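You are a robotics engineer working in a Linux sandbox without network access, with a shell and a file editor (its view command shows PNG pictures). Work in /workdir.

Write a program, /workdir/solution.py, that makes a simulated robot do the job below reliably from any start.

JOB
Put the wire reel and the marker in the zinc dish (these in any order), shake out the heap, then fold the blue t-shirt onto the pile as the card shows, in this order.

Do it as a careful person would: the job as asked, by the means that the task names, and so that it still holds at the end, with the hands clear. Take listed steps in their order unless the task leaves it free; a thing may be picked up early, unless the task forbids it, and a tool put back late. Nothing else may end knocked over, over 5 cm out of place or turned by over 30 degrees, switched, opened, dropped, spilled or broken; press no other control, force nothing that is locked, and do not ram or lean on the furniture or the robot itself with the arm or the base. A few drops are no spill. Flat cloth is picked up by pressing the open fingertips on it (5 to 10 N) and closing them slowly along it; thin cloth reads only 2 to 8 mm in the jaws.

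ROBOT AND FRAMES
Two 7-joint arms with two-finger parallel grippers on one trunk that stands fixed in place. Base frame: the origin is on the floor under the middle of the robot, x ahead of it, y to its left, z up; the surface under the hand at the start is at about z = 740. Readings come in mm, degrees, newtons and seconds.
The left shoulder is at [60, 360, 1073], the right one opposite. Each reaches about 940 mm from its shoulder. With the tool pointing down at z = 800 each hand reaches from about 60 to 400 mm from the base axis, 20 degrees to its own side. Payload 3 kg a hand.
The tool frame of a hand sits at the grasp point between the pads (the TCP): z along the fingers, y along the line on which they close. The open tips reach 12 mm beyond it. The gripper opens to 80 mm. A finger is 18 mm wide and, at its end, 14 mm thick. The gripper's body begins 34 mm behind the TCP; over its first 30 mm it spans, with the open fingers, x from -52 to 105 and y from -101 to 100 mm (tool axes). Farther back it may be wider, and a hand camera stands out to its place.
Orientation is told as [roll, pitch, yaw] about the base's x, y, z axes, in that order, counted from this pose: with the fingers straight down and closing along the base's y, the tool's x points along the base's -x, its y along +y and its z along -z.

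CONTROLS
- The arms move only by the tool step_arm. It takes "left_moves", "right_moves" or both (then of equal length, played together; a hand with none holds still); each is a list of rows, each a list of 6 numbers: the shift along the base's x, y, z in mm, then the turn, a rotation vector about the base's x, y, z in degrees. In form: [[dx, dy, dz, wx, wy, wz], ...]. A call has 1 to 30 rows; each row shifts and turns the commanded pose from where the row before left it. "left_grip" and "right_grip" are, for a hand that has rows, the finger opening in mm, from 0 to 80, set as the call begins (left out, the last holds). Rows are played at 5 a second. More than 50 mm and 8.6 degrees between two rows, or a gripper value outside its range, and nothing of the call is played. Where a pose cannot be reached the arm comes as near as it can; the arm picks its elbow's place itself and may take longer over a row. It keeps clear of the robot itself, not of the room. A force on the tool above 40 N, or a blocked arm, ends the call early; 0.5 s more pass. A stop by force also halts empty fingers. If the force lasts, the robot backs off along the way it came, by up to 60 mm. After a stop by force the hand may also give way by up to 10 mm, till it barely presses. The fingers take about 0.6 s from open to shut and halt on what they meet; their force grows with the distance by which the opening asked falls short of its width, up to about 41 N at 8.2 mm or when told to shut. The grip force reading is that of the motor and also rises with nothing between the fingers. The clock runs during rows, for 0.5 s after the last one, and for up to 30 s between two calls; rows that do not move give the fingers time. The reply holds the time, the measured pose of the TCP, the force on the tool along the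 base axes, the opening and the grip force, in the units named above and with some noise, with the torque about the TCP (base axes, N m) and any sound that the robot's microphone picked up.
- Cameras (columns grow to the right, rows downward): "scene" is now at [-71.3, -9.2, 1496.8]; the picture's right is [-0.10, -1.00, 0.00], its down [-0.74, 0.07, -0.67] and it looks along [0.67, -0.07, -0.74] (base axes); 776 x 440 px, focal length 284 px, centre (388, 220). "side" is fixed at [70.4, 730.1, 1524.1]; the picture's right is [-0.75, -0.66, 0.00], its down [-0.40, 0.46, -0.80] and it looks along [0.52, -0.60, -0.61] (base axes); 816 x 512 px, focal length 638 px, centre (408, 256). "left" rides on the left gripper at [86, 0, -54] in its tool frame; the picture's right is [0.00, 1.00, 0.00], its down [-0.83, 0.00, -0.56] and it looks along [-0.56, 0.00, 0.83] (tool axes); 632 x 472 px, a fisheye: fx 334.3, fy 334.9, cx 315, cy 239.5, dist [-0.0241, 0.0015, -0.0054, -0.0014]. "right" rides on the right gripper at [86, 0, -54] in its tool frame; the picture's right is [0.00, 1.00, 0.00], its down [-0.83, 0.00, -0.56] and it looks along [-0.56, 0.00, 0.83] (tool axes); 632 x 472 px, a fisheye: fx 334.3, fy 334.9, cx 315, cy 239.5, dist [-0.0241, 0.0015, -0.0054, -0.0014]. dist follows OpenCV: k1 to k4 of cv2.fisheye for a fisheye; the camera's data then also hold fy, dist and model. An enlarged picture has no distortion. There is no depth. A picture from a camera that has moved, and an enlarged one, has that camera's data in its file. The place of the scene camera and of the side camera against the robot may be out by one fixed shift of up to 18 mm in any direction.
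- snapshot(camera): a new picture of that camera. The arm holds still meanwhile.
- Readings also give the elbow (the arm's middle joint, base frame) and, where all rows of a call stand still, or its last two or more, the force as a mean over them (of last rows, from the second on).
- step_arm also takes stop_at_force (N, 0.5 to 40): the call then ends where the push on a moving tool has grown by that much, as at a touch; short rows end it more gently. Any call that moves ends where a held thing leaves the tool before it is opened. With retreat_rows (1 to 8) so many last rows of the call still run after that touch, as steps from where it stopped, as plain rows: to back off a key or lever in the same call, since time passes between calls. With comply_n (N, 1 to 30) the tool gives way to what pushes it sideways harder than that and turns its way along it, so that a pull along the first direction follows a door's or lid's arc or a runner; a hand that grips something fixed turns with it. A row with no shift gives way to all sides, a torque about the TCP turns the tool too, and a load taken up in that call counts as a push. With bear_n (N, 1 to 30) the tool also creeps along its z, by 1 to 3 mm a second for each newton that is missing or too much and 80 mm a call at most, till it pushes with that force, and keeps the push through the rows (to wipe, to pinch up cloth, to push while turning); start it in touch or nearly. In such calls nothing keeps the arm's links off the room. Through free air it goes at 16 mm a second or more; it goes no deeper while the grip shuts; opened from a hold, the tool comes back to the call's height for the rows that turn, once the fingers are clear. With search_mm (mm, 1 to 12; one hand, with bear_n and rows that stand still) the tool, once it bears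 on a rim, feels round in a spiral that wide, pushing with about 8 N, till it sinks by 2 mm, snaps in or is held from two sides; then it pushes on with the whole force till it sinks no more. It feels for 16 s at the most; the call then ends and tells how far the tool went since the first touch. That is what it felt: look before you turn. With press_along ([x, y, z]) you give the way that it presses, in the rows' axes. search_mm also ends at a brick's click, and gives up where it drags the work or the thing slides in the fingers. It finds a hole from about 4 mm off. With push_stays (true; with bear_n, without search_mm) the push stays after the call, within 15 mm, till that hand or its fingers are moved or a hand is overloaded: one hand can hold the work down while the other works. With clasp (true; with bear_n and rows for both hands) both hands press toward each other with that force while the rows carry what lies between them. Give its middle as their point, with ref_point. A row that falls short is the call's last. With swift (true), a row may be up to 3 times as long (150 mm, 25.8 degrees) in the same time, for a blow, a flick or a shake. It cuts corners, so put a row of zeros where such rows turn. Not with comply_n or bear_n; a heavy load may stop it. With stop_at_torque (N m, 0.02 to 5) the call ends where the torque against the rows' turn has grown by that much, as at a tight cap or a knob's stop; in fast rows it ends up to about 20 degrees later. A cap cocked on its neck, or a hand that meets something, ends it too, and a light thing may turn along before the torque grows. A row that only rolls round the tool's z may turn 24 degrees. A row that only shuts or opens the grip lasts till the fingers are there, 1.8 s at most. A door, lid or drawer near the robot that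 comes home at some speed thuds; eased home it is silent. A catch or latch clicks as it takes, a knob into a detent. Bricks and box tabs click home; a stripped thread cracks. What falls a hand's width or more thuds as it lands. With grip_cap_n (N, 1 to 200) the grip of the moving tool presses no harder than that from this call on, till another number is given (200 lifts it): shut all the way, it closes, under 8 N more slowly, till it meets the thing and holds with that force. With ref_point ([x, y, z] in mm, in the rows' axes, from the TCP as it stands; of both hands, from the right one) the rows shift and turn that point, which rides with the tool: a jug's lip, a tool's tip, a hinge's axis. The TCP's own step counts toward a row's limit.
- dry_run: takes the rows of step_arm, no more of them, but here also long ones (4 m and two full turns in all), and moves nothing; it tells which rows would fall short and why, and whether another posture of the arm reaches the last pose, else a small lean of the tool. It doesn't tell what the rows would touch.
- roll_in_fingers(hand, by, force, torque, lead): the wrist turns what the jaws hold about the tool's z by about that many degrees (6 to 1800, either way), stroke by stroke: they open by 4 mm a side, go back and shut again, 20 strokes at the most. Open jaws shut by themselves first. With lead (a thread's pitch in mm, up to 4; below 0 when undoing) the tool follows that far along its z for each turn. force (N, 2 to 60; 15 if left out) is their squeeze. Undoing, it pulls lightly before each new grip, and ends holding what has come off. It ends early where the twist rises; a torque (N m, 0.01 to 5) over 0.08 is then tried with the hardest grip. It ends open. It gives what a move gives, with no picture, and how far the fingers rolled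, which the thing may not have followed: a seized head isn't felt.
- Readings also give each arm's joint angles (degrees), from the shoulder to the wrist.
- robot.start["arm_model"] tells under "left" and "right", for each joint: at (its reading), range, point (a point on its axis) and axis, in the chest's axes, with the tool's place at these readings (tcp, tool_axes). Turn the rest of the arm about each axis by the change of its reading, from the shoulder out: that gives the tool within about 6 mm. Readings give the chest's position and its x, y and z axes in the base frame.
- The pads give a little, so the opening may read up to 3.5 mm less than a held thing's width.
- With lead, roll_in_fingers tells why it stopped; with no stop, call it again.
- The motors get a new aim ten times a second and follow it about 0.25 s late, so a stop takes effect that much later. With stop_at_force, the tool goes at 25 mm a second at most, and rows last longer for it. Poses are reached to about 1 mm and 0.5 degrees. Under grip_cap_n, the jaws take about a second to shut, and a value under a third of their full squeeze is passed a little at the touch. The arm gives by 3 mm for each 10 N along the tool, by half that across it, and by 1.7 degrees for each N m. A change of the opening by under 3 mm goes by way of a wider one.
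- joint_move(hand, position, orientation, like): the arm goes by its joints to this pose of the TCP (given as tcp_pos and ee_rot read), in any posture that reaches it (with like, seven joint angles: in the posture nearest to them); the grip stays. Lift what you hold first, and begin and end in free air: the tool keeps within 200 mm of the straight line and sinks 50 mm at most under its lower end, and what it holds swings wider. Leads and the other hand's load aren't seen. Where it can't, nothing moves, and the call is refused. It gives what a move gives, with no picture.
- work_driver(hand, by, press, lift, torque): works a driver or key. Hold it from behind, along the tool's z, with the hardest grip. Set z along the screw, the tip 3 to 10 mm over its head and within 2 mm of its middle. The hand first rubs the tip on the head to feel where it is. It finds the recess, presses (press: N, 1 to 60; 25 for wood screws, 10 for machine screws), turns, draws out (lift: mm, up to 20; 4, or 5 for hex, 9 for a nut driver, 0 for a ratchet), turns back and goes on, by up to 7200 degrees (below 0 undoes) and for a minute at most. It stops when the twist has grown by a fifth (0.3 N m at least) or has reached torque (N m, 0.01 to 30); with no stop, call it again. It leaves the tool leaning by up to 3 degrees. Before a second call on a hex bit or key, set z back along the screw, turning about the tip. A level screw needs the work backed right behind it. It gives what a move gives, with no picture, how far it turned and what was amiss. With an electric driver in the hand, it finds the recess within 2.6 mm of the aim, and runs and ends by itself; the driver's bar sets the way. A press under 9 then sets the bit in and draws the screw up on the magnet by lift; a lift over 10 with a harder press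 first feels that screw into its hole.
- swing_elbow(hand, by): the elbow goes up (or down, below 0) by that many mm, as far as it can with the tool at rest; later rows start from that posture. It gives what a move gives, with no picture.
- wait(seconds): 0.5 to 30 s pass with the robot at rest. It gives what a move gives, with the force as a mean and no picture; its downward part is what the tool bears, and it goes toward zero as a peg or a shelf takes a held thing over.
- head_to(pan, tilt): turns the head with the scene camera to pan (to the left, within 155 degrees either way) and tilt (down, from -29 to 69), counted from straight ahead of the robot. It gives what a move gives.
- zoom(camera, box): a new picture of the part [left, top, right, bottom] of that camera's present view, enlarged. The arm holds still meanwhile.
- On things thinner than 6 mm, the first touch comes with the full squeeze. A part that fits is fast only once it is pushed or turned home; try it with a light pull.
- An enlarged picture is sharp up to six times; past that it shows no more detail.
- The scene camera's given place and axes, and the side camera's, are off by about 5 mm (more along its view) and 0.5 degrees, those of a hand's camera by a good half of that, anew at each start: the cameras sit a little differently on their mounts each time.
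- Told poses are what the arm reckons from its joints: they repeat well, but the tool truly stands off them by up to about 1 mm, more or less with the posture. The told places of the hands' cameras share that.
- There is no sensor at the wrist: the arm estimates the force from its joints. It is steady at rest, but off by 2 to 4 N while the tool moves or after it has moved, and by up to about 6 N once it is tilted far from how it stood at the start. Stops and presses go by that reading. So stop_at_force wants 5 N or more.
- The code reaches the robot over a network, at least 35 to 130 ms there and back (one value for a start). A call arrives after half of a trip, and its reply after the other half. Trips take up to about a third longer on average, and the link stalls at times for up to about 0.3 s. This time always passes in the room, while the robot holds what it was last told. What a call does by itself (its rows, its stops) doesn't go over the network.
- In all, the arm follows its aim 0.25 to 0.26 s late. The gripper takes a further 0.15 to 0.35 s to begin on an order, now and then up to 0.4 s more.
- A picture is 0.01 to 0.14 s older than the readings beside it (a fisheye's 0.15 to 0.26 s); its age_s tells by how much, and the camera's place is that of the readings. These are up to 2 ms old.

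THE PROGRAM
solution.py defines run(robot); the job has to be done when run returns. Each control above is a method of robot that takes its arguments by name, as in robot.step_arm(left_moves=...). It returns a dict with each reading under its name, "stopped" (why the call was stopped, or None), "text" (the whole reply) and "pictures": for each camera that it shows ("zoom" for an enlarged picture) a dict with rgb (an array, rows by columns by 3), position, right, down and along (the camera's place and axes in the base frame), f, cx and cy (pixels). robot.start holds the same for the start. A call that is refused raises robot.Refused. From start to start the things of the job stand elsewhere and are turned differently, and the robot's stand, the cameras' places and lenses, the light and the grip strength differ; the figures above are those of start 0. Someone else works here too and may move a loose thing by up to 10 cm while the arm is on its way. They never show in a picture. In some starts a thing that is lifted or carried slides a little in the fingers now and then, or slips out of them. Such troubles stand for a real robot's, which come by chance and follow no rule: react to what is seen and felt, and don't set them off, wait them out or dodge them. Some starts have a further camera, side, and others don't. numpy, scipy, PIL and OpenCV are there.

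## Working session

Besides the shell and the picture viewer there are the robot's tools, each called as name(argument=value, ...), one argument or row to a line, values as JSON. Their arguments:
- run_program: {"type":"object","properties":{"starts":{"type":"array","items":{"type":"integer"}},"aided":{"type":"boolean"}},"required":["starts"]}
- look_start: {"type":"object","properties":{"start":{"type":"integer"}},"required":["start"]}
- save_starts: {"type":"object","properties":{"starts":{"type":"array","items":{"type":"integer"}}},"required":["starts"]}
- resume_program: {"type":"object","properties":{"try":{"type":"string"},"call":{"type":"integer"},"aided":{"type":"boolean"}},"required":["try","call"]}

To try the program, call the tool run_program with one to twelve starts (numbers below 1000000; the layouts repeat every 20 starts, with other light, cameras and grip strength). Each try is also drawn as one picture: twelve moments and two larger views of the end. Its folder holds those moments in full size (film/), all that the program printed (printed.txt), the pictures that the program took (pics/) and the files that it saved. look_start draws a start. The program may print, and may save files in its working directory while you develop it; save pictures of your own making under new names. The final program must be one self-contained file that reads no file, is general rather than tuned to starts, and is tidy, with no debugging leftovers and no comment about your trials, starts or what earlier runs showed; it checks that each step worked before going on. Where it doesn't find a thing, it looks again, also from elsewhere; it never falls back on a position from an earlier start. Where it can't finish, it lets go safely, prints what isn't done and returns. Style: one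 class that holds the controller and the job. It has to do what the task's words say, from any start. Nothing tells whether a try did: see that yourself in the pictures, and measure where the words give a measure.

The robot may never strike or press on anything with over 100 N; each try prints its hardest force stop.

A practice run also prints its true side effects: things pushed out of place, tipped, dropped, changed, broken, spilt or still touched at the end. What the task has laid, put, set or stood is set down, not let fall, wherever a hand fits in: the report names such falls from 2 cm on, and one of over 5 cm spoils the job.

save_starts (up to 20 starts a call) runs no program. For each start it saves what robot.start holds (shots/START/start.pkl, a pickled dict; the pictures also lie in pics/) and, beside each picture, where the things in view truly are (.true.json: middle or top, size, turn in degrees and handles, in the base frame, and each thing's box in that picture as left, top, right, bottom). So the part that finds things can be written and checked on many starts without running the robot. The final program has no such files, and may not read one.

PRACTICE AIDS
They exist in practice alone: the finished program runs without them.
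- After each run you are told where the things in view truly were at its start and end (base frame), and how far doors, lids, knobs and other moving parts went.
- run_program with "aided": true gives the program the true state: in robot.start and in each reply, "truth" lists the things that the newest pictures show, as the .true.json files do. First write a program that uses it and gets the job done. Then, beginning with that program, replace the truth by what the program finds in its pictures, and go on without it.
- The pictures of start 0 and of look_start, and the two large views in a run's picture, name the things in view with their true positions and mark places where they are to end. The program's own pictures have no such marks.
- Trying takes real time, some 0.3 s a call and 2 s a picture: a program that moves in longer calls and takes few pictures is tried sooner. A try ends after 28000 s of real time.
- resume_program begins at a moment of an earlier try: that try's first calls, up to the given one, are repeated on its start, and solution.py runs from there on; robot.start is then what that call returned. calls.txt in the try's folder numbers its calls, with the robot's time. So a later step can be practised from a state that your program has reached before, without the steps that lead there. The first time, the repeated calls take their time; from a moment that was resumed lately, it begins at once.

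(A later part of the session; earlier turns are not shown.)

```bash
cd /workdir/dev; cat p/d_unfold.py p/z_debug.py
```

```text
    # ---- shaking out ----

    def hang_pose(self, hand, z):
        point = np.array([HANG_X, self.lane])
        return self.aim(hand, point, z, bearing(point - SHOULDER[hand][:2]))

    @staticmethod
    def facing(point, angle, distance, lean=66.):
        """A pose that points at a point along a bearing. At this lean the hand's camera looks about level."""
        return np.r_[point[:2] - distance * heading(angle), point[2], angle, lean * heading(angle)]

    def shake(self, hands, by=90.):
        ends = {hand: self.aim(hand, self.pose(hand), self.pose(hand)[2] + by) for hand in hands}
        self.carry({hand: [ends[hand], self.pose(hand)] * 2 for hand in hands}, 140)

    def grab_heap(self, hand):
        """Takes hold of the shirt anywhere."""
        for z in (850, 805, None, None):
            depth = depth_inside(self.look(z - 60 if z else TABLE))
            point = GRID[depth > 0.7 * depth.max()].mean(0)
            point = GRID[depth > 0.5 * depth.max()][np.linalg.norm(GRID[depth > 0.5 * depth.max()] - point, axis=1).argmin()]
            yaw = self.yaw_for(hand, point, 90)
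            if z:
                self.move({hand: [self.aim(hand, point, 980, yaw), self.aim(hand, point, z, yaw)]}, 120, 80)
                self.stand([hand], 1, 0)
            else:
                self.pinch({hand: self.aim(hand, point, TABLE, yaw)}, 70)
            if self.holds([hand]):
                return
        raise Failed('the shirt could not be picked up')

    def hang_up(self, holder):
        """Lets the shirt hang from one hand, with the other hand open beside it."""
        free = OTHER[holder]
        paths = {holder: [self.aim(holder, self.pose(holder), max(1000, self.pose(holder)[2])), self.hang_pose(holder, HANG_Z)],
                 free: [self.aim(free, (500, self.lane + 340 * SIDE[free]), 1150, -60 * SIDE[free])]}
        if self.holds([free]):
            self.carry({hand: [self.aim(hand, (HANG_X - 30, self.lane + y * SIDE[hand]), z, -40 * SIDE[hand])]
                        for hand, y, z in ((holder, 50, 1330), (free, 260, 1230))}, 120)
            self.stand([free], 1, 80)
            paths[holder][0] = self.pose(holder)
        self.carry(paths, 120, grip={free: 80})
        self.shake([holder], -110)

    def take_lowest(self, holder):
        """Grasps the lowest point of the hanging shirt, a sleeve or a corner of the hem. Gives the span then held."""
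        taker, top = OTHER[holder], self.pose(holder)[:3]
        for _ in range(3):
            level = np.clip(lowest(*side_view(self.snapshot('scene'), top))[2], 885, 1300)
            rays = []
            for angle in (108, 70):
                self.repose(taker, self.facing([HANG_X, self.lane, level + 5], -angle * SIDE[taker], 290), SIDEWAYS_JOINTS)
                picture = self.snapshot(taker)
                rays.append((picture['position'], lowest(*side_view(picture, top))))
            bottom = meet(rays)[0]
            P('   lowest', level, bottom, meet(rays)[1])
            bottom = np.r_[np.clip(bottom[:2], top[:2] - 150, top[:2] + 150), max(bottom[2] + 28, 880)]
            angle = -80 * SIDE[taker]
            self.carry({taker: [self.facing(bottom, angle, 130, 72), self.facing(bottom, angle, -12, 72)]})
            self.stand([taker], 1, 0)
            if self.holds([taker]):
                return np.linalg.norm(bottom - top)
            self.move({taker: [self.facing(bottom, angle, 200, 72)]}, grip=80)
        raise Failed('the lowest point of the shirt could not be grasped')

    def spread(self, span, z=UNDER_SHELF, twist=0.):
        """Holds the shirt up between the hands, square to the robot."""
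        paths = {}
        for hand in HANDS:
            pose = self.pose(hand)
            yaw = -SIDE[hand] * (90 + twist)
            paths[hand] = [self.aim(hand, pose, pose[2] + 110) if pose[2] < 850 else pose,
                           self.aim(hand, (SPREAD_X, self.lane + SIDE[hand] * span / 2), z, yaw)]
        self.carry(paths)

    def front_view(self):
        """The shirt between the hands as the head sees it: points, cloth mask and colours."""
        left, right = (self.pose(hand)[:3] for hand in HANDS)
        picture = self.snapshot('scene')
        points, mask, _ = side_view(picture, (left + right) / 2, max((left - right)[1] / 2 + 40, 330))
        return points, mask, sample(picture, points)[0]

    def tighten(self, widest):
        """Widens the hold by as much as the upper edge sags."""
        for _ in range(2):
            points, mask, _ = self.front_view()
            span, middle = self.pose('left')[1] - self.pose('right')[1], mask.shape[1] // 2
            sag = self.pose('left')[2] - np.median(points[mask[:, middle - 15:middle + 15].argmax(0), 0, 2]) - 25
            wider = min(widest, np.hypot(span, 2 * max(sag, 0)))
            P('   sag', sag, span, wider)
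            if wider < span + 8:
                return
            self.spread(wider)

    def lay(self, length, start, end, lead=0.45, surface=TABLE, hover=22., y=None):
        """Lays the hanging shirt down from its lower end on, the hands going from x = start to x = end, at first faster than they sink."""
        half = (self.pose('left')[1] - self.pose('right')[1]) / 2
        ys = {hand: (self.lane if y is None else y) + SIDE[hand] * half for hand in HANDS}
        top = min(surface + length + 25, UNDER_SHELF)
        for hand in HANDS:
            start = min(start, SHOULDER[hand][0] + np.sqrt(915 ** 2 - (top - SHOULDER[hand][2]) ** 2 - (ys[hand] - SHOULDER[hand][1]) ** 2))
        way = [(start + (end - start) * (t + lead * t * (1 - t)), top + (surface + hover - top) * t) for t in np.linspace(0, 1, 15)]
        poses = {hand: [self.aim(hand, (x, ys[hand]), z) for x, z in way] for hand in HANDS}
        self.carry({hand: poses[hand][:1] for hand in HANDS}, 70, pause=2)
        self.carry({hand: poses[hand][1:] for hand in HANDS}, 120)

    def pinch_pair(self, points, closings, opening=44):
        """Pinches the lying shirt with both hands, each at its point and closing along its bearing."""
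        turn = wrap(90 - bearing(points['left'] - points['right']))
        yaws = {hand: -90 * SIDE[hand] - turn for hand in HANDS}
        poses = {hand: self.aim(hand, points[hand], TABLE, yaws[hand] + wrap(closings[hand] + 90 - yaws[hand], 180)) for hand in HANDS}
        if self.pinch(poses, opening):
            return True
        self.let_go(HANDS)
        return False

    def pinch_mirrored(self, frame, spot, closing, opening=44):
        """Pinches a place on the shirt and its mirror image. closing is counted from the shirt's length toward its side."""
        sides = sorted((1, -1), key=lambda side: -place(frame, [side * spot[0], spot[1]])[1])
        points = {hand: place(frame, [side * spot[0], spot[1]]) for hand, side in zip(HANDS, sides)}
        return self.pinch_pair(points, {hand: frame[2] + side * closing for hand, side in zip(HANDS, sides)}, opening)

    def swap_hands(self):
        """Turns the shirt half round: lays the held edge down pointing away from the robot and takes it up the other way."""
        span = self.pose('left')[1] - self.pose('right')[1]
        ends = {'left': np.array([300., self.lane]), 'right': np.array([300 + span, self.lane])}
        turns = [(30, -60, 1300), (65, -130, 1080), (80, -110, 900), (90, 0, TABLE + 22)]
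        middle = (ends['left'] + ends['right']) / 2
        self.carry({hand: [self.aim(hand, middle + [0, y] + SIDE[hand] * span / 2 * heading(90 + turn), z, self.pose(hand)[3] + turn)
                           for turn, y, z in turns] for hand in HANDS}, 70)
        self.let_go(HANDS)
        self.look()
        if not self.pinch_pair({hand: ends[OTHER[hand]] for hand in HANDS}, {hand: 90 for hand in HANDS}):
            raise Failed('the shirt could not be taken up again')
        self.carry({hand: [self.aim(hand, middle + SIDE[hand] * span / 2 * heading(turn), z, self.pose(hand)[3] + turn)
                           for turn, z in ((0, 880), (45, 1150))] for hand in HANDS})

    def open_in_air(self):
        """Shakes the shirt out, passing it from lowest point to lowest point till it hangs open between two far corners, and lays it down."""
        holder = next((hand for hand in HANDS if self.holds([hand])), None)
        if holder is None:
            holder = self.first
            self.grab_heap(holder)
        for _ in range(self.rounds):
            self.hang_up(holder)
            span, holder = self.take_lowest(holder), OTHER[holder]
            if span > 580:
                self.spread(span - 10)
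                self.tighten(span + 30)
                self.shake(HANDS)
                area = self.front_view()[1].sum() * 9
                P('   diagonal', span, area)
                if area > 135e3:
                    break
        self.lay(480, 860, 310, hover=60)
        self.let_go(HANDS)

    def lay_by_hem(self, frame):
        """Lays the shirt down by the corners of its hem, so that the collar comes to lie open at the far side."""
        if self.pinch_mirrored(frame, (230, SHIRT_LENGTH - 15), 45):
            self.spread(455)
            self.shake(HANDS)
            self.lay(670, 900, 260, 0.6, hover=30)
            self.let_go(HANDS)

    def lay_by_shoulders(self, frame):
        """Lays the shirt down by its shoulders, face down and with the collar toward the robot."""
        hold_u, twist = self.holdings.pop(0)
        spot = hold_u, np.interp(hold_u, *HALF_SHIRT[2:6].T) + 15
        if not self.pinch_mirrored(frame, spot, -20):
            return
        for _ in range(2):
            self.spread(2 * hold_u, twist=twist)
            self.shake(HANDS)
            _, mask, colours = self.front_view()
            P('   shoulders', hold_u, twist, mask.sum() * 9, print_mask(colours, mask).sum())
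            if print_mask(colours, mask).sum() > 60 or not self.may_swap:
                break
            self.swap_hands()
        self.lay(SHIRT_LENGTH - spot[1], 940, COLLAR_X + spot[1])
        self.let_go(HANDS)

    def shake_out(self):
        """Gets the shirt to lie flat and face down, collar toward the robot. Gives its frame."""
        self.call('head_to', pan=0, tilt=25)
        for _ in range(self.turns):
            try:
                mask = self.look()
                fits = {part: fit_shirt(mask, part) for part in PARTS}
                area, printed = mask.sum() * CELL ** 2, print_mask(self.colours, mask).sum()
                P('   fits', round(area), printed, *[x for part in PARTS for x in (part, fits[part][0], round(float(fits[part][1]), 1))])
                frame, miss = fits['body']
                if miss < 9 and abs(wrap(frame[2])) < 8 and abs(frame[0] - COLLAR_X) < 45:
                    if not self.holdings:
                        return frame
                    self.lay_by_shoulders(frame)
                elif area > 140e3 and fits['collar'][1] < 5.5 and self.holdings:
                    self.lay_by_shoulders(fits['collar'][0])
                elif area > 200e3 and fits['hem'][1] < 8 and self.holdings:
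                    self.lay_by_hem(fits['hem'][0])
                elif self.airs:
                    self.airs -= 1
                    self.open_in_air()
                else:
                    break
            except Failed as trouble:
                print(trouble)
                P('FAILED', trouble)
                self.put_down()
        raise Failed('the shirt does not lie flat')

    def put_down(self):
        """Lowers what the hands still hold to the middle of the lane and lets go."""
        hands = [hand for hand in HANDS if self.holds([hand])]
        if hands:
            self.move({hand: [self.aim(hand, (700, self.lane + 130 * SIDE[hand]), 1250), self.aim(hand, (450, self.lane + 130 * SIDE[hand]), 850)]
                       for hand in hands})
            self.let_go(hands, 80)


import time
LOG=open('log.txt','w',buffering=1)
def P(*a): print(*[np.round(x).astype(int).tolist() if isinstance(x,np.ndarray) else round(x,2) if isinstance(x,float) else x for x in a],file=LOG)
class Spy:
    def __init__(s,robot): s.r=robot;s.start=robot.start;s.Refused=robot.Refused;s.t0=time.time();s.n=0;s.truth=robot.start.get('truth');s.last=None
    def __getattr__(s,name):
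        def f(**k):
            import sys
            fr=sys._getframe(1);st=[]
            while fr and len(st)<3:
                if fr.f_code.co_name not in('call','move','stand','snapshot','<listcomp>','<dictcomp>','run','<module>','_run_code','_run_module_as_main'): st.append(fr.f_code.co_name)
                fr=fr.f_back
            o=getattr(s.r,name)(**k);s.n+=1
            hs=[h for h in HANDS if h+'_moves' in k or k.get('hand')==h];I=lambda v:','.join('%d'%round(x) for x in v)
            P(f"#{s.n} t{o.get('time_s',0):.1f}|{time.time()-s.t0:.0f} {'<'.join(st[:2])} {name if name!='step_arm' else len(k[hs[0]+'_moves'])} {k.get('camera','')}",*[f"{h[0]}:{I(o[h+'_tcp_pos'])} F{I(o[h+'_wrist_force'])} w{o[h+'_gripper_width']} r[{I(o[h+'_ee_rot'])}] q[{I(o[h+'_joint angles'])}]" for h in hs])
            ex=[l for l in o['text'].split('\n') if l and not l.startswith(('time_s','left_','right_','chest','head','left joints','right joints','stops so far'))]
            if ex and name not in('snapshot','zoom'): P('     !',' / '.join(ex)[:330])
            if 'truth' in o:
                s.truth=o['truth'];t=s.thing('blue t-shirt')
                if t and name in('snapshot','zoom'):
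                    line='     shirt %s top %d open %.2f'%(' '.join(I(c) for c in t['own_corners']+[t['neck']]),t['top_z'],t['lies_open'])
                    if line!=s.last: P(line)
                    s.last=line
            return o
        return f
    def thing(s,n):
        T=[t for t in s.truth or [] if t['name']==n]
        return max(T,key=lambda t:t.get('centre',[0,0,0])[2]) if T else None
```

```bash
cd /workdir/dev; cat sim/world.py
```

```text
"""Stand-in for the robot: same calls, rough physics."""
import numpy as np,cv2,json,pickle,os,sys
from scipy.spatial.transform import Rotation as Rot
from cloth import *
sys.path.insert(0,'/workdir/dev')
from cam import project
R0=np.diag([-1.,1,-1]);HS=('left','right');TICK=24*DT
def rv(v): return cv2.Rodrigues(np.asarray(v,float))[0]
def vr(R): return Rot.from_matrix(R).as_rotvec()
def rz(a): return rv([0,0,np.radians(a)])
MODEL=pickle.load(open('/workdir/shots/3/start.pkl','rb'))['arm_model']
class Arm:
    def __init__(s,h):
        m=MODEL[h];s.at=np.radians(m['at']);s.pt=np.array(m['point'])+[0,0,1073];s.ax=np.array(m['axis']);s.ax/=np.linalg.norm(s.ax,axis=1)[:,None]
        s.tcp=np.array(m['tcp'])+[0,0,1073];s.R=Rot.from_matrix(np.array(m['tool_axes']).T).as_matrix();s.lim=np.radians(m['range'])
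    def fk(s,q):
        R=np.eye(3);t=np.zeros(3);P=[];A=[]
        for p,a,d in zip(s.pt,s.ax,q-s.at):
            w=R@p+t;P.append(w);A.append(R@a);R=R@rv(a*d);t=w-R@p
        return R@s.tcp+t,R@s.R,np.array(P),np.array(A)
    def ik(s,q,p,R,n=25,pull=.03):
        q=q.copy();home=np.radians([0,-10,0,120,0,66,0])
        for k in range(n):
            t,Q,P,A=s.fk(q);e=np.r_[p-t,vr(R@Q.T)*300]
            if k>2 and abs(e).max()<.2: break
            J=np.r_[np.cross(A,t-P).T,A.T*300]
            for _ in range(2):
                Ji=J.T@np.linalg.inv(J@J.T+np.eye(6)*(60+np.linalg.norm(e)*30));d=Ji@e
                if k<2:
                    u=(q-s.lim.mean(1))/(np.ptp(s.lim,axis=1)/2)
                    d+=(np.eye(7)-Ji@J)@((home-q)*[1,1,1,0,.5,0,.2]*pull-u**9*.5)
                out=(q+d<s.lim[:,0])|(q+d>s.lim[:,1])
                if not out.any(): break
                J[:,out]=0
            q=np.clip(q+d*min(1,.3/abs(d).max()),s.lim[:,0],s.lim[:,1])
        return q
def quad(o,a,b,col,step=60):
    o,a,b=[np.array(v,float) for v in(o,a,b)];n,m=[max(1,int(np.linalg.norm(v)/step)) for v in(a,b)]
    P=(o+np.linspace(0,1,n+1)[:,None,None]*a+np.linspace(0,1,m+1)[None,:,None]*b).reshape(-1,3)
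    i=(np.arange(n)[:,None]*(m+1)+np.arange(m)).ravel();T=np.r_[np.c_[i,i+1,i+m+1],np.c_[i+1,i+m+2,i+m+1]]
    N=np.cross(a,b);sh=.6+.4*abs(N[2])/np.linalg.norm(N)
    return P,T,np.tile([*(np.array(col)*sh),0],(len(P),1))
def cube(c,h,R,col,step=60):
    M=[]
    for k in range(3):
        a,b,n=[R[:,(k+j)%3]*h[(k+j)%3] for j in range(3)]
        M+=[quad(c-a-b+n*e,2*a,2*b,col,step) for e in(1,-1)]
    return M
def tube(a,b,r,col,cap=1):
    a,b=np.array(a,float),np.array(b,float);d=b-a;L=np.linalg.norm(d);d/=L;u=np.cross(d,[.3,.5,.81]);u/=np.linalg.norm(u);v=np.cross(d,u)
    pr=[(-r*cap,0),(-.7*r*cap,.7*r)]+[(x,r) for x in np.linspace(0,L,5)]+[(L+.7*r*cap,.7*r),(L+r*cap,0)];t=np.linspace(0,2*np.pi,17)
    P=np.concatenate([a+d*x+q*(np.cos(t)[:,None]*u+np.sin(t)[:,None]*v) for x,q in pr]);i=(np.arange(8)[:,None]*17+np.arange(16)).ravel()
    return P,np.r_[np.c_[i,i+1,i+17],np.c_[i+1,i+18,i+17]],np.tile([*col,0.],(len(P),1))
def join(M):
    o=np.cumsum([0]+[len(m[0]) for m in M])
    return np.concatenate([m[0] for m in M]),np.concatenate([m[1]+k for m,k in zip(M,o)]),np.concatenate([m[2] for m in M])
BLUE=(66,72,84)
TEX=np.zeros((700,800,3),np.uint8);TEX[:]=BLUE;cv2.ellipse(TEX,(400,175),(17,27),0,0,360,(215,135,35),-1);cv2.putText(TEX,'METAL SHOP',(330,240),0,.75,(205,200,195),4)
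class Refused(Exception): pass
class Robot:
    Refused=Refused
    def __init__(s,start,aided=False,out=None,flat=None,slip=0,c=13):
        s.rng=g=np.random.default_rng(start);s.aided=aided;s.out=out;s.k=0;s.t=0;s.slip=slip;s.notes=[]
        d=pickle.load(open(f'/workdir/shots/{start%20}/start.pkl','rb'));tr={t['name']:t for t in json.load(open(f'/workdir/shots/{start%20}/pics/000_scene.true.json'))['things']}
        s.off=off={0:-100,8:-100,9:-100,16:-100,18:-100,4:-200}.get(start%20,0)
        s.arm={h:Arm(h) for h in HS};s.q={h:np.radians(d[h+'_joint angles']) for h in HS}
        s.p={};s.R={}
        for h in HS: s.p[h],s.R[h]=s.arm[h].fk(s.q[h])[:2]
        s.w={h:80. for h in HS};s.want=dict(s.w);s.pin={h:None for h in HS};s.held={h:None for h in HS};s.F={h:np.zeros(3) for h in HS};s.closing={h:None for h in HS}
        s.pan,s.tilt=d['head pan, tilt'];s.f=g.uniform(264,361);s.gain=g.uniform(.75,1.2)*g.uniform(.95,1.05,3)
        v=g.normal(size=3);s.err={'scene':(v/np.linalg.norm(v)*g.uniform(0,18)+g.normal(0,3,3),rv(g.normal(0,.005,3)))}
        for h in HS: s.err[h]=(g.normal(0,1.6,3),rv(g.normal(0,.003,3)))
        s.obj={n:dict(p=np.array(tr.get(n,{'centre':p})['centre'],float),R=rz(tr.get(n,{'yaw':80})['yaw']),h=np.array(hh)) for n,p,hh in(('wire reel',[400,170+off,754],[24,24,14]),('marker',[420,-290+off,749],[55,9,9]))}
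        s.pile=np.array([g.uniform(451,473),g.uniform(-576,-552)+off,760]);s.pR=rz(g.uniform(-1,2));s.dish=np.array([763,-525+off,744.])
        s.c=C=Cloth(c=c);C.keep=0;C.cmax=.06;C.mu=.45;s.awake=0
        s.fixed=[box([640,-110+off,700],[400,640,42]),box(s.pile,[186,143,21],s.pR),box([640,-800+off,1000],[600,50,500]),box([1110,0,1000],[50,1200,600]),box([-40,0,700],[200,600,42]),box([640,900+off,700],[400,330,42]),box([677,470+off,760],[85,85,30])]
        if flat is not None:
            x,y,a,face=flat;C.P[:,:3]=np.c_[340-C.UV[:,1],-C.UV[:,0]*face,C.P[:,2]*0]@rz(a).T+[x,y,742.1]
        else: s.heap(start,np.array(tr['blue t-shirt']['centre'][:2]))
        C.O[:]=C.P;normals(C.P,C.N,C.n,C.T,C.TU,len(C.T))
        o=off;M=[quad([240,-750+o,740],[800,0,0],[0,1280,0],(150,110,89),40),quad([1060,-750+o,0],[0,2500,0],[0,0,2500],(215,150,130)),quad([-500,-752+o,0],[1560,0,0],[0,0,2500],(190,130,112)),quad([-500,-750+o,0],[1560,0,0],[0,2500,0],(70,62,58),100),
           quad([-300,-520,740],[460,0,0],[0,1040,0],(62,60,58)),quad([240,530+o,740],[800,0,0],[0,1200,0],(100,93,88)),quad([840,-700+o,742],[0,390,0],[120,0,280],(235,220,190)),quad([400,594+o,750],[320,0,0],[0,240,0],(225,170,90))]
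        for k in range(4): M.append(quad([840+52+6,-400+o-k*85,742+135],[0,45,0],[25,0,60],(66,74,90)))
        M+=cube(np.array([677,470+o,760]),[85,85,30],rz(20),(190,70,60))+cube(s.dish-[0,0,2],[67,82,2],np.eye(3),(140,135,130))
        for a in(1,-1): M+=cube(s.dish+[a*66,0,10],[1,82,12],np.eye(3),(150,145,140))+cube(s.dish+[0,a*81,10],[67,1,12],np.eye(3),(150,145,140))
        M+=cube(s.pile+[8,0,-10],[180,143,10],s.pR,BLUE)+cube(s.pile+[-9,0,9],[177,143,9.5],s.pR,BLUE)
        P,T,A=quad(s.pile+s.pR@[-186,143,19],s.pR@[354,0,0],s.pR@[0,-286,0],BLUE,20);L=(P-s.pile)@s.pR;M.append((P,T,np.c_[-L[:,1],186-L[:,0],L[:,0]*0+1,L[:,0]*0+1]))
        s.room=join(M);s.start=s.reply();s.start['arm_model']=MODEL;s.start['pictures']={c:s.picture(c) for c in('scene',)+HS}
    def heap(s,start,xy):
        C=s.c;f=f'/workdir/dev/sim/heap{start%40}.npy'
        if not os.path.exists(f):
            g=np.random.default_rng(start%40);C.P[:,:3]=np.c_[C.UV[:,0],C.UV[:,1],C.P[:,2]*0+1400];p=np.argsort(np.linalg.norm(C.UV-C.UV[g.integers(C.n)],axis=1))[:4]
            C.P[:,:2]-=C.P[p,:2].mean(0);C.O[:]=C.P;B=box([0,0,700],[900,900,42]);a=C.P[p,:3].copy();C.damp=1-4*DT;ph=g.uniform(0,7,2)
            for k in range(230): z=max(0,k-70)/160;C.advance(24,B,p,a+[40*np.sin(z*9+ph[0])*min(1,z*5),40*np.sin(z*7+ph[1])*min(1,z*5),400-990*z] if k else a+[0,0,0]) if k else C.P.__iadd__(np.array([0,0,400,0],f32)) is None or C.O.__iadd__(np.array([0,0,400,0],f32))
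            for k in range(30): C.advance(24,B)
            P=C.P[:,:3].copy();P[:,:2]-=(P[:,:2].max(0)+P[:,:2].min(0))/2;P[:,:2]*=np.minimum(1,220/np.ptp(P[:,:2],axis=0));P[:,2]=742+(P[:,2]-742)*140/(P[:,2].max()-742);np.save(f,P);C.damp=1-.8*DT
        C.P[:,:3]=np.load(f)+[*xy,0]
    def under(s,p,cloth=True):
        z=740 if 240<p[0]<1040 or p[0]<160 else 0
        L=(p-s.pile)@s.pR
        if abs(L[0])<190 and abs(L[1])<147: z=779
        if cloth:
            m=(np.hypot(*(s.c.P[:,:2]-p[:2]).T)<20)&(s.c.P[:,2]<p[2]+10);z+=min(14,m.sum()/6.4*2)
        return z
    def floor(s,h,p,R):
        """lowest height of the TCP"""
        w=s.w[h]/2;tips=np.array([[a*9,b*(w+e),12] for a in(1,-1) for b in(1,-1) for e in(0,10)]+[[a,b,-34] for a in(-40,40) for b in(-100,100)]+[[105,0,-54]])@R.T
        t=tips[tips[:,2].argmin()];return s.under(p+t*[1,0,0])-t[2]
    def tick(s,pose):
        C=s.c;B=list(s.fixed);pins=[];tg=[]
        for h in HS:
            p0=s.p[h]
            if h in pose: s.p[h],s.R[h]=pose[h]
            p,R=s.p[h],s.R[h];s.fingers(h)
            if s.held[h]: n,lp,lR=s.held[h];s.obj[n].update(p=p+R@lp,R=R@lR)
            if s.awake<=0 and h in pose and np.linalg.norm(C.P[:,:3]-p,axis=1).min()<15 and s.want[h]<s.w[h]: s.awake=1
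            if s.pin[h] is not None:
                i,a,b,t0=s.pin[h];f=min(1,(s.t-t0)/.6);pins.append(i);tg.append((a+(b-a)*f)@R.T+p);s.awake=1.2
                if s.slip and p[2]>830 and s.rng.random()<s.slip*TICK: s.pin[h]=None;s.w[h]=0;s.slipped=True;s.notes.append(f'slip {h} {s.t:.0f}')
            elif p[2]>790:
                for e in(1,-1): B.append(box(p0+R@[0,e*(s.w[h]/2+9),-14],[10,9,22],R,.3,(p-p0)/24))
            B.append(box(p0+R@[0,0,-80],[34,100,42],R,.3,(p-p0)/24))
        if s.awake>0:
            C.advance(24,np.concatenate(B),np.concatenate(pins) if pins else None,np.concatenate(tg) if pins else None)
            if C.speed/DT<60: s.awake-=TICK
            else: s.awake-=TICK/3
        s.t+=TICK
        for h in HS: s.F[h]=np.zeros(3)
        if len(pins)==2:
            d=s.p['left']-s.p['right'];L=np.linalg.norm(d);G=np.linalg.norm(C.UV[pins[0]][:,None]-C.UV[pins[1]],axis=2).min();D=np.linalg.norm(tg[0][:,None]-tg[1],axis=2).min()
            F=max(0,D-G*1.01-3)*.35;s.F={'left':-d/L*F,'right':d/L*F}
            if F>35: h=HS[s.rng.integers(2)];s.pin[h]=None;s.w[h]=0;s.notes.append(f'torn out {h} {s.t:.0f}')
    def fingers(s,h):
        w,want,p,R,C=s.w[h],s.want[h],s.p[h],s.R[h],s.c
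        if want>w+.5:
            if s.pin[h] is not None and want>8: s.pin[h]=None;s.awake=1.2
            if s.held[h]:
                o=s.obj[s.held[h][0]];z=(744 if abs(o['p']-s.dish)[:2].max()<70 else 740)+o['h'][2];s.notes.append(f"set {s.held[h][0]} fall {o['p'][2]-z:.0f}");o['p'][2]=z;s.held[h]=None
            s.w[h]=min(want,w+130*TICK);s.closing[h]=None
        elif want<w-.01:
            if s.closing[h] is None:
                s.closing[h]=0
                for n,o in s.obj.items():
                    L=(o['p']-p)@R
                    if abs(L[0])<o['h'][0]*.8 and abs(L[1])<w/2 and abs(L[2])<20: L[1]=0;s.held[h]=(n,L,R.T@o['R']);s.closing[h]=o['h'][1]*2-1
                if want<8 and not s.held[h] and s.pin[h] is None:
                    L=(C.P[:,:3].astype(float)-p)@R;press=p[2]<s.floor(h,p,R)+3
                    if press:
                        up=R.T@[0,0,1];ax=np.cross([0,1,0],up);ax/=np.linalg.norm(ax);hh=(L-[0,0,12])@up;m=(abs((L-[0,0,12])@ax)<12)&(abs(L[:,1])<w/2+7)&(hh<45)
                    else: m=(abs(L[:,0])<12)&(abs(L[:,1])<w/2+3)&(L[:,2]<14)&(L[:,2]>-34)
                    i=np.nonzero(m)[0]
                    if len(i):
                        a=L[i];b=a.copy()
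                        if press:
                            hh=np.clip(hh[i]-hh[i].min(),0,14);y=a[:,1];lo,hi=y.min(),y.max();tent=np.minimum(y-lo if lo<-w/2+10 else 99,hi-y if hi>w/2-10 else 99)+0*y
                            if tent.min()<90: b[:,1]=y*.15+np.sign(y)*hh*.7;b+=up*(tent*.8)[:,None]
                            else: i=i[:0]
                        else: b[:,1]=(a[:,1]-a[:,1].mean())*min(1,10/(np.ptp(a[:,1])+.1))
                    if len(i): s.pin[h]=(i,a,b,s.t);s.closing[h]=min(9,2+len(i)*.12)
            s.w[h]=max(want,s.closing[h],w-130*TICK)
    def play(s,path,stop=None,bear=False):
        """path: per row (duration, {hand:(p,R)})"""
        hs=list(path[0][1]);K={h:[(s.p[h],s.R[h])]+[r[1][h] for r in path] for h in hs};T=np.r_[0,np.cumsum([r[0] for r in path])]
        V={h:[vr(b[1]@a[1].T) for a,b in zip(K[h],K[h][1:])] for h in hs};F0={h:np.linalg.norm(s.F[h]) for h in hs};why=None;t=0;end=T[-1]+.65
        while t<end:
            t+=TICK;pose={}
            u=np.interp(t-np.linspace(.08,.42,9),T,np.arange(len(T)))
            for h in hs:
                k=np.minimum(u.astype(int),len(T)-2);p=np.mean([K[h][j][0]+(K[h][j+1][0]-K[h][j][0])*(x-j) for j,x in zip(k,u)],0);x=u.mean();j=min(int(x),len(T)-2);R=rv(V[h][j]*(x-j))@K[h][j][1]
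                if why: p,R=s.p[h],s.R[h]
                elif p[2]<860:
                    z=s.floor(h,p,R)
                    if bear: p[2]=max(z,s.p[h][2]-(0 if s.want[h]<s.w[h] and s.pin[h] is not None else 16*TICK))
                    elif p[2]<z-(stop or 40)*.3 and p[2]<s.p[h][2]+1e-3 and s.pin[h] is None or p[2]<z-22:
                        why=f'stopped ({h} hand): touch';end=t+.5;p[2]=z+1
                        if not stop: s.notes.append(f'HIT {h} {s.t:.0f} {p.round()}')
                pose[h]=(p,R)
            s.tick(pose)
            if not why and any(np.linalg.norm(s.F[h])-F0[h]>(stop or 40) for h in hs): why='stopped: force';end=t+.5
            if getattr(s,'slipped',0) and not why: why='stopped: the held thing left the tool';end=t+.5
            s.slipped=False
            if t>=end and any(abs(s.w[h]-max(s.want[h],s.closing[h] or 0))>.1 for h in hs) and t<T[-1]+1.8: end=t+.1
        for h in hs:
            if s.p[h][2]<860 and s.p[h][2]<s.floor(h,s.p[h],s.R[h])+.5: s.F[h][2]+=7
            if why or bear: s.q[h]=s.arm[h].ik(s.q[h],s.p[h],s.R[h])
        return why
    def rows(s,k,dry=False):
        hs=[h for h in HS if k.get(h+'_moves') is not None];M={h:np.array(k[h+'_moves'],float) for h in hs};n=len(M[hs[0]]);f=3 if k.get('swift') else 1
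        if not 1<=n<=30 or any(len(m)!=n for m in M.values()): raise Refused('rows')
        if not dry and any(np.linalg.norm(m[:,:3],axis=1).max()>50*f or np.linalg.norm(m[:,3:],axis=1).max()>8.6*f for m in M.values()): raise Refused('row too long')
        if k.get('swift') and k.get('bear_n'): raise Refused('swift with bear')
        cur={h:(s.p[h],s.R[h]) for h in hs};q=dict(s.q);path=[];short={}
        for r in range(n):
            pose={};T=.2
            for h in hs:
                m=M[h][r];cur[h]=(cur[h][0]+m[:3],rv(np.radians(m[3:]))@cur[h][1]);pose[h]=cur[h]
                if m.any():
                    q1=s.arm[h].ik(q[h],*cur[h]);T=max(T,abs(q1-q[h]).max()/1.7);q[h]=q1;p,R=s.arm[h].fk(q1)[:2]
                    e=np.linalg.norm(p-cur[h][0])
                    if e>3: short[h]=f'{h} hand out of reach: row {r+1} short by {e:.0f} mm at {cur[h][0].round()} q{np.degrees(q1).round()}';pose[h]=(p,R)
                    if k.get('stop_at_force'): T=max(T,np.linalg.norm(m[:3])/25)
                elif path: pose[h]=path[-1][1][h]
            path.append((T,pose))
        return hs,path,q,list(short.values())
    def step_arm(s,**k):
        hs,path,q,short=s.rows(k);s.q=q
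        for h in hs:
            g=k.get(h+'_grip')
            if g is not None:
                if not 0<=g<=80: raise Refused('grip')
                s.want[h]=g
                if s.pin[h] is None and not s.held[h]: s.closing[h]=None
        s.notes+=short
        return s.reply(s.play(path,k.get('stop_at_force'),bool(k.get('bear_n'))),'\n'.join(short))
    def dry_run(s,**k): return dict(stopped=None,pictures={},text='\n'.join(s.rows(k,True)[3]))
    def joint_move(s,hand,position,orientation,like=None):
        a=s.arm[hand];R=Rot.from_euler('xyz',orientation,degrees=True).as_matrix()@R0;q0=s.q[hand];q=a.ik(q0 if like is None else np.radians(like),np.array(position,float),R,100,0)
        if np.linalg.norm(a.fk(q)[0]-position)>3: raise Refused('unreachable')
        n=int(abs(q-q0).max()/.2)+2;s.q[hand]=q
        return s.reply(s.play([(.2,{hand:a.fk(q0+(q-q0)*(k+1)/n)[:2]}) for k in range(n)]))
    def swing_elbow(s,hand,by): return s.wait(1)
    def wait(s,seconds):
        for _ in range(int(seconds/TICK)): s.tick({})
        return s.reply()
    def head_to(s,pan,tilt): s.pan,s.tilt=pan,tilt;return s.wait(1.3)
    def bare(s): return {k:v for k,v in s.wait(.08).items() if k in('stopped','text','truth')}
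    def snapshot(s,camera): o=s.bare();o['pictures']={camera:s.picture(camera)};return o
    def zoom(s,camera,box): o=s.bare();o['pictures']={'zoom':s.picture(camera,box)};return o
    def reply(s,why=None,text=''):
        o=dict(stopped=why,text=text+('\n'+why if why else ''),time_s=round(s.t,1),pictures={});o['head pan, tilt']=[s.pan,s.tilt];o['chest position']=[0,0,1073.];o['chest axes']=np.eye(3).tolist()
        for h in HS:
            o.update({h+'_tcp_pos':s.p[h].round(1).tolist(),h+'_ee_rot':Rot.from_matrix(s.R[h]@R0).as_euler('xyz',degrees=True).round(1).tolist(),h+'_wrist_force':(s.F[h]+s.rng.normal(0,1,3)).round(1).tolist(),h+'_gripper_width':round(float(s.w[h]),1),h+'_gripper_force':30.*(s.want[h]<s.w[h]),h+'_joint angles':np.degrees(s.q[h]).round(1).tolist(),h+'_elbow':s.arm[h].fk(s.q[h])[2][3].round().tolist()})
        if s.aided:
            pt=lambda u,v:s.at(u,v).round().tolist();P=s.c.P
            o['truth']=[dict(name=n,centre=b['p'].tolist(),yaw=np.degrees(np.arctan2(b['R'][1,0],b['R'][0,0]))) for n,b in s.obj.items()]+[dict(name='odds dish',top=s.dish.tolist()),dict(name='folded blue t-shirt',centre=(s.pile+[0,0,9]).tolist(),yaw=-90+np.degrees(vr(s.pR)[2])),
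                dict(name='blue t-shirt',centre=P[:,:3].mean(0).round().tolist(),own_corners=[pt(-245,680),pt(245,680),pt(350,215),pt(-350,215)],neck=pt(0,22),top_z=float(P[:,2].max().round()),lies_open=0)]
        return o
    def at(s,u,v): return s.c.P[np.hypot(s.c.UV[:,0]-u,s.c.UV[:,1]-v).argmin(),:3].astype(float)
    def camera(s,name):
        if name=='scene':
            a,t=np.radians([s.tilt-13.5,s.tilt]);Z=rz(s.pan)
            return dict(position=[-164,0,1561.3]+Z@[114*np.cos(a),0,-114*np.sin(a)],right=Z@[0,-1,0],down=Z@[-np.sin(t),0,-np.cos(t)],along=Z@[np.cos(t),0,-np.sin(t)],f=s.f,cx=388.,cy=220.),(440,776)
        R=s.R[name]
        return dict(position=s.p[name]+R@[86,0,-54],right=R@[0,1,0],down=R@[-.8256,0,-.5643],along=R@[-.5643,0,.8256],f=334.3,fy=334.9,cx=315.,cy=239.5,dist=np.array([-.0241,.0015,-.0054,-.0014]),model='fisheye'),(472,632)
    def meshes(s,arms=True):
        C=s.c;M=[s.room]
        for n,o in s.obj.items(): M+=[tube(o['p']-o['R'][:,2]*14,o['p']+o['R'][:,2]*14,24,(215,95,30),0)] if n=='wire reel' else [tube(o['p']-o['R'][:,0]*55,o['p']+o['R'][:,0]*55,9,(215,170,30),0)]
        for h in HS*arms:
            p,R=s.p[h],s.R[h];P=s.arm[h].fk(s.q[h])[2];W=(225,218,212)
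            M+=[tube(P[0]-[0,0,300],P[0],75,W),tube(P[0],P[2],66,W),tube(P[2],P[3],72,W),tube(P[3],P[4],56,W),tube(P[4],p-R[:,2]*210,50,W),tube(p-R[:,2]*210,p-R[:,2]*135,42,W)]+cube(p+R@[0,0,-72],[28,98,30],R,W,25)
            for e in(1,-1): M+=cube(p+R@[0,e*(s.w[h]/2+7),-2],[9,7,14],R,(45,42,42),10)+cube(p+R@[0,e*(s.w[h]/2+12),-29],[9,9,13],R,W,10)
        return M
    def render(s,c,shape,arms=True):
        C=s.c;Q=C.P[C.T,:3];n=np.cross(Q[:,1]-Q[:,0],Q[:,2]-Q[:,0]);front=((c['position']-Q[:,0])*n).sum(1)<0
        N=C.N[C.T,:3];sh=.55+.55*abs(N@[-.45,.2,.87]);A=np.concatenate([C.UV[C.T,:2],sh[...,None],np.broadcast_to(np.where(front,1,2)[:,None,None],(len(Q),3,1))],2)
        P,T,A=join(s.meshes(arms)+[(Q.reshape(-1,3),np.arange(len(Q)*3).reshape(-1,3),A.reshape(-1,4))])
        d=P-c['position'];r=np.linalg.norm(d,axis=1);z=d@c['along'];S=np.zeros((len(P),4),f32);S[:,:2]=np.clip(project(c,P),-3000,4000);S[:,2]=np.where((z>r*.28)&(r>20),1000/r,-1)
        O=np.zeros((*shape,4),f32);O[...,:3]=(170,128,112);raster(S,A.astype(f32),np.ascontiguousarray(T,i32),len(T),np.zeros(shape,f32),O,shape[1],shape[0])
        im=O[...,:3].copy();m=O[...,3]>.5;o=O[m]
        im[m]=np.where(o[:,3:]<1.5,TEX[np.clip(o[:,1],0,699).astype(int),np.clip(o[:,0]+400,0,799).astype(int)],BLUE)*o[:,2:3]
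        return im
    def picture(s,name,box=None):
        c,shape=s.camera(name)
        if box is not None:
            from cam import rays
            b=np.array(box,float).reshape(2,2)
            if name!='scene':
                r=rays(c,b);b=np.c_[r@c['right'],r@c['down']]/(r@c['along'])[:,None];c={k:v for k,v in c.items() if k not in('fy','dist','model')}
            else: b=(b-[c['cx'],c['cy']])/c['f']
            f=min(shape[1]/np.ptp(b[:,0]),shape[1]/np.ptp(b[:,1]));shape=tuple(int(np.ptp(b[:,k])*f) for k in(1,0));c.update(f=f,cx=-b[0,0]*f,cy=-b[0,1]*f)
        dp,dR=s.err[name];t=dict(c);Bs=np.stack([c['right'],c['down'],c['along']],1);t['right'],t['down'],t['along']=(Bs@dR).T;t['position']=c['position']+(dp if name=='scene' else Bs@dp)
        im=cv2.GaussianBlur(s.render(t,shape),(0,0),.7)*s.gain+s.rng.normal(0,2,(*shape,3));c['rgb']=np.clip(im,0,255).astype(np.uint8);c['age_s']=.1;s.k+=1
        if s.out: cv2.imwrite(f'{s.out}/{s.k:03d}_{name}.jpg',c['rgb'][:,:,::-1])
        return c
    def view(s,at=None,half=480,n=420,side=False):
        at=np.array([600,-130+s.off,740.]) if at is None else np.array(at,float)
        c=dict(position=at+[0,0,6000],right=np.array([0,-1.,0]),down=np.array([-1.,0,0]),along=np.array([0,0,-1.]),f=6000*n/2/half,cx=n*.65,cy=n/2)
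        if side: c.update(position=at+[-3000,0,1500],down=np.array([-.447,0,-.894]),along=np.array([.894,0,-.447]),f=3354*n/2/half)
        return s.render(c,(n,int(n*1.3)),False).clip(0,255).astype(np.uint8)[:,:,::-1].copy()
    def score(s):
        L=(s.c.P[:,:3]-s.pile)@s.pR;lo,hi=L.min(0),L.max(0);N=s.c.N[np.hypot(s.c.UV[:,0],s.c.UV[:,1]-200)<40,2].mean()
        return dict(far=round(hi[0]-186),near=round(-186-lo[0]),left=round(hi[1]-143),right=round(-143-lo[1]),top=round(hi[2]-19),printup=round(-float(N),1),neck=((s.at(0,22)-s.pile)@s.pR)[:2].round().tolist(),indish=[bool(abs(o['p']-s.dish)[:2].max()<60) for o in s.obj.values()])
```

```bash
cd /workdir/dev; cat sim/ex.py sim/u1.py sim/f3.py sim/vs.sh sim/c1.py expC.py pr.sh lg.sh; ls /workdir /workdir/* | head -80
```

```text
import sys,os,time,copy
sys.path.insert(0,'/workdir/dev/sim');from world import *
from sheet import sheet
def loadjob(parts=None):
    import glob
    src=''.join(open(f).read() for f in sorted(glob.glob('/workdir/dev/p/[a-y]_*.py')))
    g={'__name__':'job','P':lambda *a:print(*[np.round(x).astype(int).tolist() if isinstance(x,np.ndarray) else round(x,1) if isinstance(x,float) else x for x in a])};open('/tmp/job_all.py','w').write(src);exec(compile(src,'/tmp/job_all.py','exec'),g);return g
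G=loadjob();globals().update({k:v for k,v in G.items() if k not in('project','__name__','__builtins__')})
def disp(im): return np.ascontiguousarray(im[::-1,::-1])
def px(p): c=to_cells(p);return (int(GRID.shape[1]-1-c[1]),int(GRID.shape[0]-1-c[0]))
def edges(r,n=300):
    """top view with the true boundary drawn: red top edge, green hem, yellow sleeve ends"""
    im=r.view(at=(600,r.off*.5-60,740),half=440,n=n);P=r.c.P;U=r.c.UV
    f=lambda p:(int(n*.65-(p[1]-r.off*.5+60)*n/880),int(n/2-(p[0]-600)*n/880))
    for uv,col in[((76,0),(0,0,255)),((216,70),(255,0,255)),((369,188),(0,255,255)),((280,312),(0,160,160)),((245,680),(0,255,0))]:
        for s in(1,-1): cv2.circle(im,f(r.at(s*uv[0],uv[1])),3,col,-1)
    return im
def clear(r):
    for o in r.obj.values(): o['p']=r.dish+[0,0,10]
    j=Job(r);j.lane=min(0,max(-70,r.pile[1]+140+515));j.taken|=(GRID[...,1]<r.pile[1]+152)&(GRID[...,0]<680)|(GRID[...,1]<-330+r.off)&(GRID[...,0]>850);return j
class Trace:
    """prints calls and keeps a film"""
    def __init__(s,r,verbose=1): s.r=r;s.start=r.start;s.Refused=Refused;s.v=verbose;s.film=[];s.n=0
    def __getattr__(s,name):
        def f(**k):
            r=s.r;n0=len(r.notes);o=getattr(r,name)(**k);s.n+=1;fr=sys._getframe(1);st=[]
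            while fr and len(st)<2:
                if fr.f_code.co_name not in('call','move','carry','stand','snapshot','<listcomp>','<dictcomp>','<module>'): st.append(fr.f_code.co_name)
                fr=fr.f_back
            hs=[h for h in HS if h+'_moves' in k];I=lambda v:','.join('%d'%round(x) for x in v)
            if hs and (s.v or len(r.notes)>n0):
                print(f'#{s.n} {r.t:.0f} {"<".join(st)}',*[f"{h[0]}:{I(r.p[h])}"+(f" [{I(r.c.UV[r.pin[h][0],:2].mean(0))}]" if r.pin[h] is not None else '') for h in hs],*r.notes[n0:][:2])
            if hs and s.v:
                c=dict(position=np.array([1040,420,1560.]),f=150,cx=100,cy=100);c['along']=unit([420,-30,1120]-c['position']);c['right']=unit(np.cross(c['along'],[0,0,1]));c['down']=np.cross(c['along'],c['right'])
                im=r.render(c,(200,200)).clip(0,255).astype(np.uint8)[:,:,::-1].copy();cv2.putText(im,str(s.n),(3,14),0,.5,(0,255,0),1);s.film.append(im)
            return o
        return f
SV=[];_sv=G['side_view']
def side_view_spy(picture,top,width=210.):
    P_,m,seen=_sv(picture,top,width);im=(255*(sample(picture,P_)[0][:,:,::-1]/255.)**.65).astype(np.uint8).copy()
    cv2.drawContours(im,cv2.findContours(m.astype(np.uint8),0,1)[0],-1,(0,255,0),1)
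    SV.append(cv2.resize(im,None,fx=.6,fy=.6));return P_,m,seen
G['side_view']=side_view_spy
from ex import *
ims=[];V=int(os.environ.get('V',0))
for st in map(int,sys.argv[2:]):
    t0=time.time();r=Robot(st,c=18);j=clear(r);j.robot=T=Trace(r,V);j.first=HANDS[st%2];j.holdings=[(170,15),(200,0)];j.may_swap=True;j.rounds=4;j.turns=5;j.airs=2;row=[]
    look=j.look
    def spy(*a):
        m=look(*a)
        if not a and r.t>10: row.append(edges(r,170))
        return m
    j.look=spy
    try: print(st,j.shake_out(),round(r.t))
    except Failed as e: print(st,'FAILED',e,round(r.t))
    ims+=(row+[row[0]*0]*6)[:6];print(round(time.time()-t0),'s')
cv2.imwrite(f'/workdir/dev/out/a{sys.argv[1]}.png',sheet(T.film[:27],9) if V else sheet(ims,6))
if SV: cv2.imwrite('/workdir/dev/out/sv.png',sheet(SV[:24],12))
from ex import *
ims=[]
def arc(j,h,a,b,height,yaw,n=6):
    return [j.aim(h,a+(b-a)*(1-np.cos(t))/2,756+height*np.sin(t)**.8+6*t/np.pi,yaw) for t in np.linspace(0,np.pi-1e-6,n+1)[1:]]
for var in sys.argv[2:]:
    t0=time.time();r=Robot(3,flat=(540,0,180,-1),c=18);r.c.keep=4;r.c.cmax=.3;j=clear(r);F=np.array([200,0,0.]);j.rest()
    sg=1 if r.at(245,680)[1]>0 else -1
    def fold(hs,uv,to,height,close,over=0):
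        pts={h:r.at(sg*SIDE[h]*uv[0],uv[1])[:2] for h in hs}
        ok=j.pinch({h:j.aim(h,pts[h],TABLE,j.yaw_for(h,pts[h],close*SIDE[h])) for h in hs},44)
        j.move({h:arc(j,h,pts[h],place(F,[to[0]*SIDE[h],to[1]]),height,None) for h in hs},40);j.stand(hs,1,30);j.move({h:[j.raised(h,120)] for h in hs});j.rest();r.wait(.5)
        ims.append(edges(r,230));print(var,uv,ok,[r.at(sg*SIDE[hs[0]]*u,v)[:2].round().tolist() for u,v in((245,680),(245,480),(245,275),(369,188),(216,70))])
    if var=='a':
        fold(HANDS,(232,667),(55,667),70,0);fold(['left'],(315,245),(-35,245),130,0);fold(['right'],(315,245),(-35,245),130,0)
    if var=='b':
        fold(['left'],(315,245),(-35,245),130,0);fold(['right'],(315,245),(-35,245),130,0);fold(HANDS,(232,667),(55,667),70,0)
    if var=='c':
        fold(HANDS,(232,450),(55,450),70,0);fold(['left'],(315,245),(-35,245),130,0);fold(['right'],(315,245),(-35,245),130,0);fold(HANDS,(232,667),(55,667),70,0)
    if var=='d':
        fold(HANDS,(232,290),(55,290),80,0);fold(['left'],(315,245),(-35,245),130,0);fold(['right'],(315,245),(-35,245),130,0);fold(HANDS,(232,667),(55,667),70,0)
    if var in'ab': ims.append(ims[-1]*0)
    print(time.time()-t0,r.notes[:3])
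cv2.imwrite(f'/workdir/dev/out/a{sys.argv[1]}.png',sheet(ims,4))
python3 -c "
import cv2,sys,numpy as np;a=np.vstack([cv2.imread('/workdir/dev/out/a%s.png'%k) for k in sys.argv[2:]]);f=float(sys.argv[1]);cv2.imwrite('/workdir/dev/out/a.png',cv2.resize(a,None,fx=f,fy=f,interpolation=cv2.INTER_AREA))" "$@"
from ex import *
for st in map(int,sys.argv[1:]):
    r=Robot(st,c=18);j=Job(r);j.robot=Trace(r,1);j.survey(j.clear_table());print(r.score(),r.notes,r.t,j.lane,j.pile,r.pile)
def run(robot):
    r=Spy(robot);j=Job(r);st=KEY[tuple(robot.start['left_tcp_pos'])];h='right'
    try:
        j.survey(j.clear_table())
    except Failed as e: P('FAILED',e);return
    def pile(tag):
        p=find_pile(j.top_view([j.peek(h,j.pile[0],1200)],776)[1]);j.pile=p
        P('   pile',tag,*p,[(t['centre'],t['yaw']) for t in r.truth if 'folded' in t['name']]);return p[0]
    k=[1,5,7,8,9,10,11,4].index(st)
    yaw,lean,depth,step=[(0,(12,0),2,6),(0,(12,0),4,6),(0,(12,0),3,12),(90,(0,-15),2,6),(90,(0,-15),4,6),(0,(0,0),2,6),(-90,(0,-15),3,12),(0,(12,0),2,12)][k];P('VAR',yaw,lean,depth,step)
    c=pile('start')
    p=j.aim(h,c[:2]+[10,0],802,yaw,lean);j.move({h:[j.aim(h,p,950,yaw,lean),p]},grip=78);j.move({h:[j.raised(h,-20)]},2,stop_at_force=5)
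    j.move({h:[j.raised(h,-depth)]},pause=2)
    for _ in range(4): j.move({h:[j.pose(h)+[0,24,0,0,0,0]]},step,pause=0) if 0 else j.call('step_arm',right_moves=[[0,step,0,0,0,0]]*(24//step))
    j.move({h:[j.raised(h,120)]});c=pile('pulled')
    lean,z,step,yaw,lx=[(35,757,4,90,0),(30,756,4,90,0),(30,756,10,90,12),(35,760,6,90,12),(25,755,6,90,0),(25,755,6,90,12),(30,756,6,90,0),(30,756,6,90,0)][k];P('VAR',lean,z,step,lx)
    L=(lx,-lean);y=c[1]+140+30;p=j.aim(h,(c[0]+10,y),z,90,(0,-lean))
    if lx:
        R=Rotation.from_euler('z',lx,degrees=True)*attitude(p);p=j.aim(h,p,z,90+lx,lean*heading(-90+lx))
    j.move({h:[p+[0,0,190,0,0,0],p+[0,0,30,0,0,0]]},grip=0 if lx else 78);j.move({h:[p]},15)
    for _ in range(4): j.call('step_arm',right_moves=[[0,-step,0,0,0,0]]*(24//step))
    j.move({h:[j.pose(h)+[0,30,0,0,0,0],j.raised(h,150)+[0,30,0,0,0,0]]});pile('pushed')
#!/bin/bash
# calls with remarks
python3 - "$@" <<'P'
import sys,re
for r in sys.argv[1:]:
    L=open(f'/workdir/runs/{r}/log.txt').read().split('\n');print('==',r)
    for i,l in enumerate(L):
        if l.startswith('     !'):
            l=re.sub(r'approached as far as the arm can|\(the readings.*|the force on the tool passed its limit','',l)
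            print(re.sub(r' r\[[^]]*\]| w[\d.]+| F[-\d,]+','',L[i-1])[:190]);print(l[3:190])
P
#!/bin/bash
sed 's/ q\[[^]]*\]//g; s/ r\[[^]]*\]//g; s/, /,/g' /workdir/runs/$1/log.txt | cut -c1-${2:-190}
/workdir/solution.py

/workdir:
__pycache__
dev
pics
runs
shots
solution.py
start0

/workdir/__pycache__:
solution.cpython-313.pyc

/workdir/dev:
air.py
cam.py
col.py
expA.py
expB.py
expC.py
lg.sh
lib.py
mk.sh
out
p
pr.sh
sheet.py
show.py
sim
v1.py
v2.py
v3.py
v4.py
v5.py
v6.py
v7.py
v8.py
var.py

/workdir/pics:

/workdir/runs:
002_start3
003_start3
004_start0
004_start1
004_start2
004_start4
005_start1
006_start1
006_start2
007_start1
007_start10
007_start11
007_start12
007_start13
007_start14
007_start15
007_start2
007_start3
007_start5
007_start6
007_start7
008_start1
008_start10
008_start11
008_start12
008_start13
008_start14
008_start2
008_start3
008_start4
008_start5
008_start6
008_start7
009_start1
009_start2
009_start7
010_start0
```

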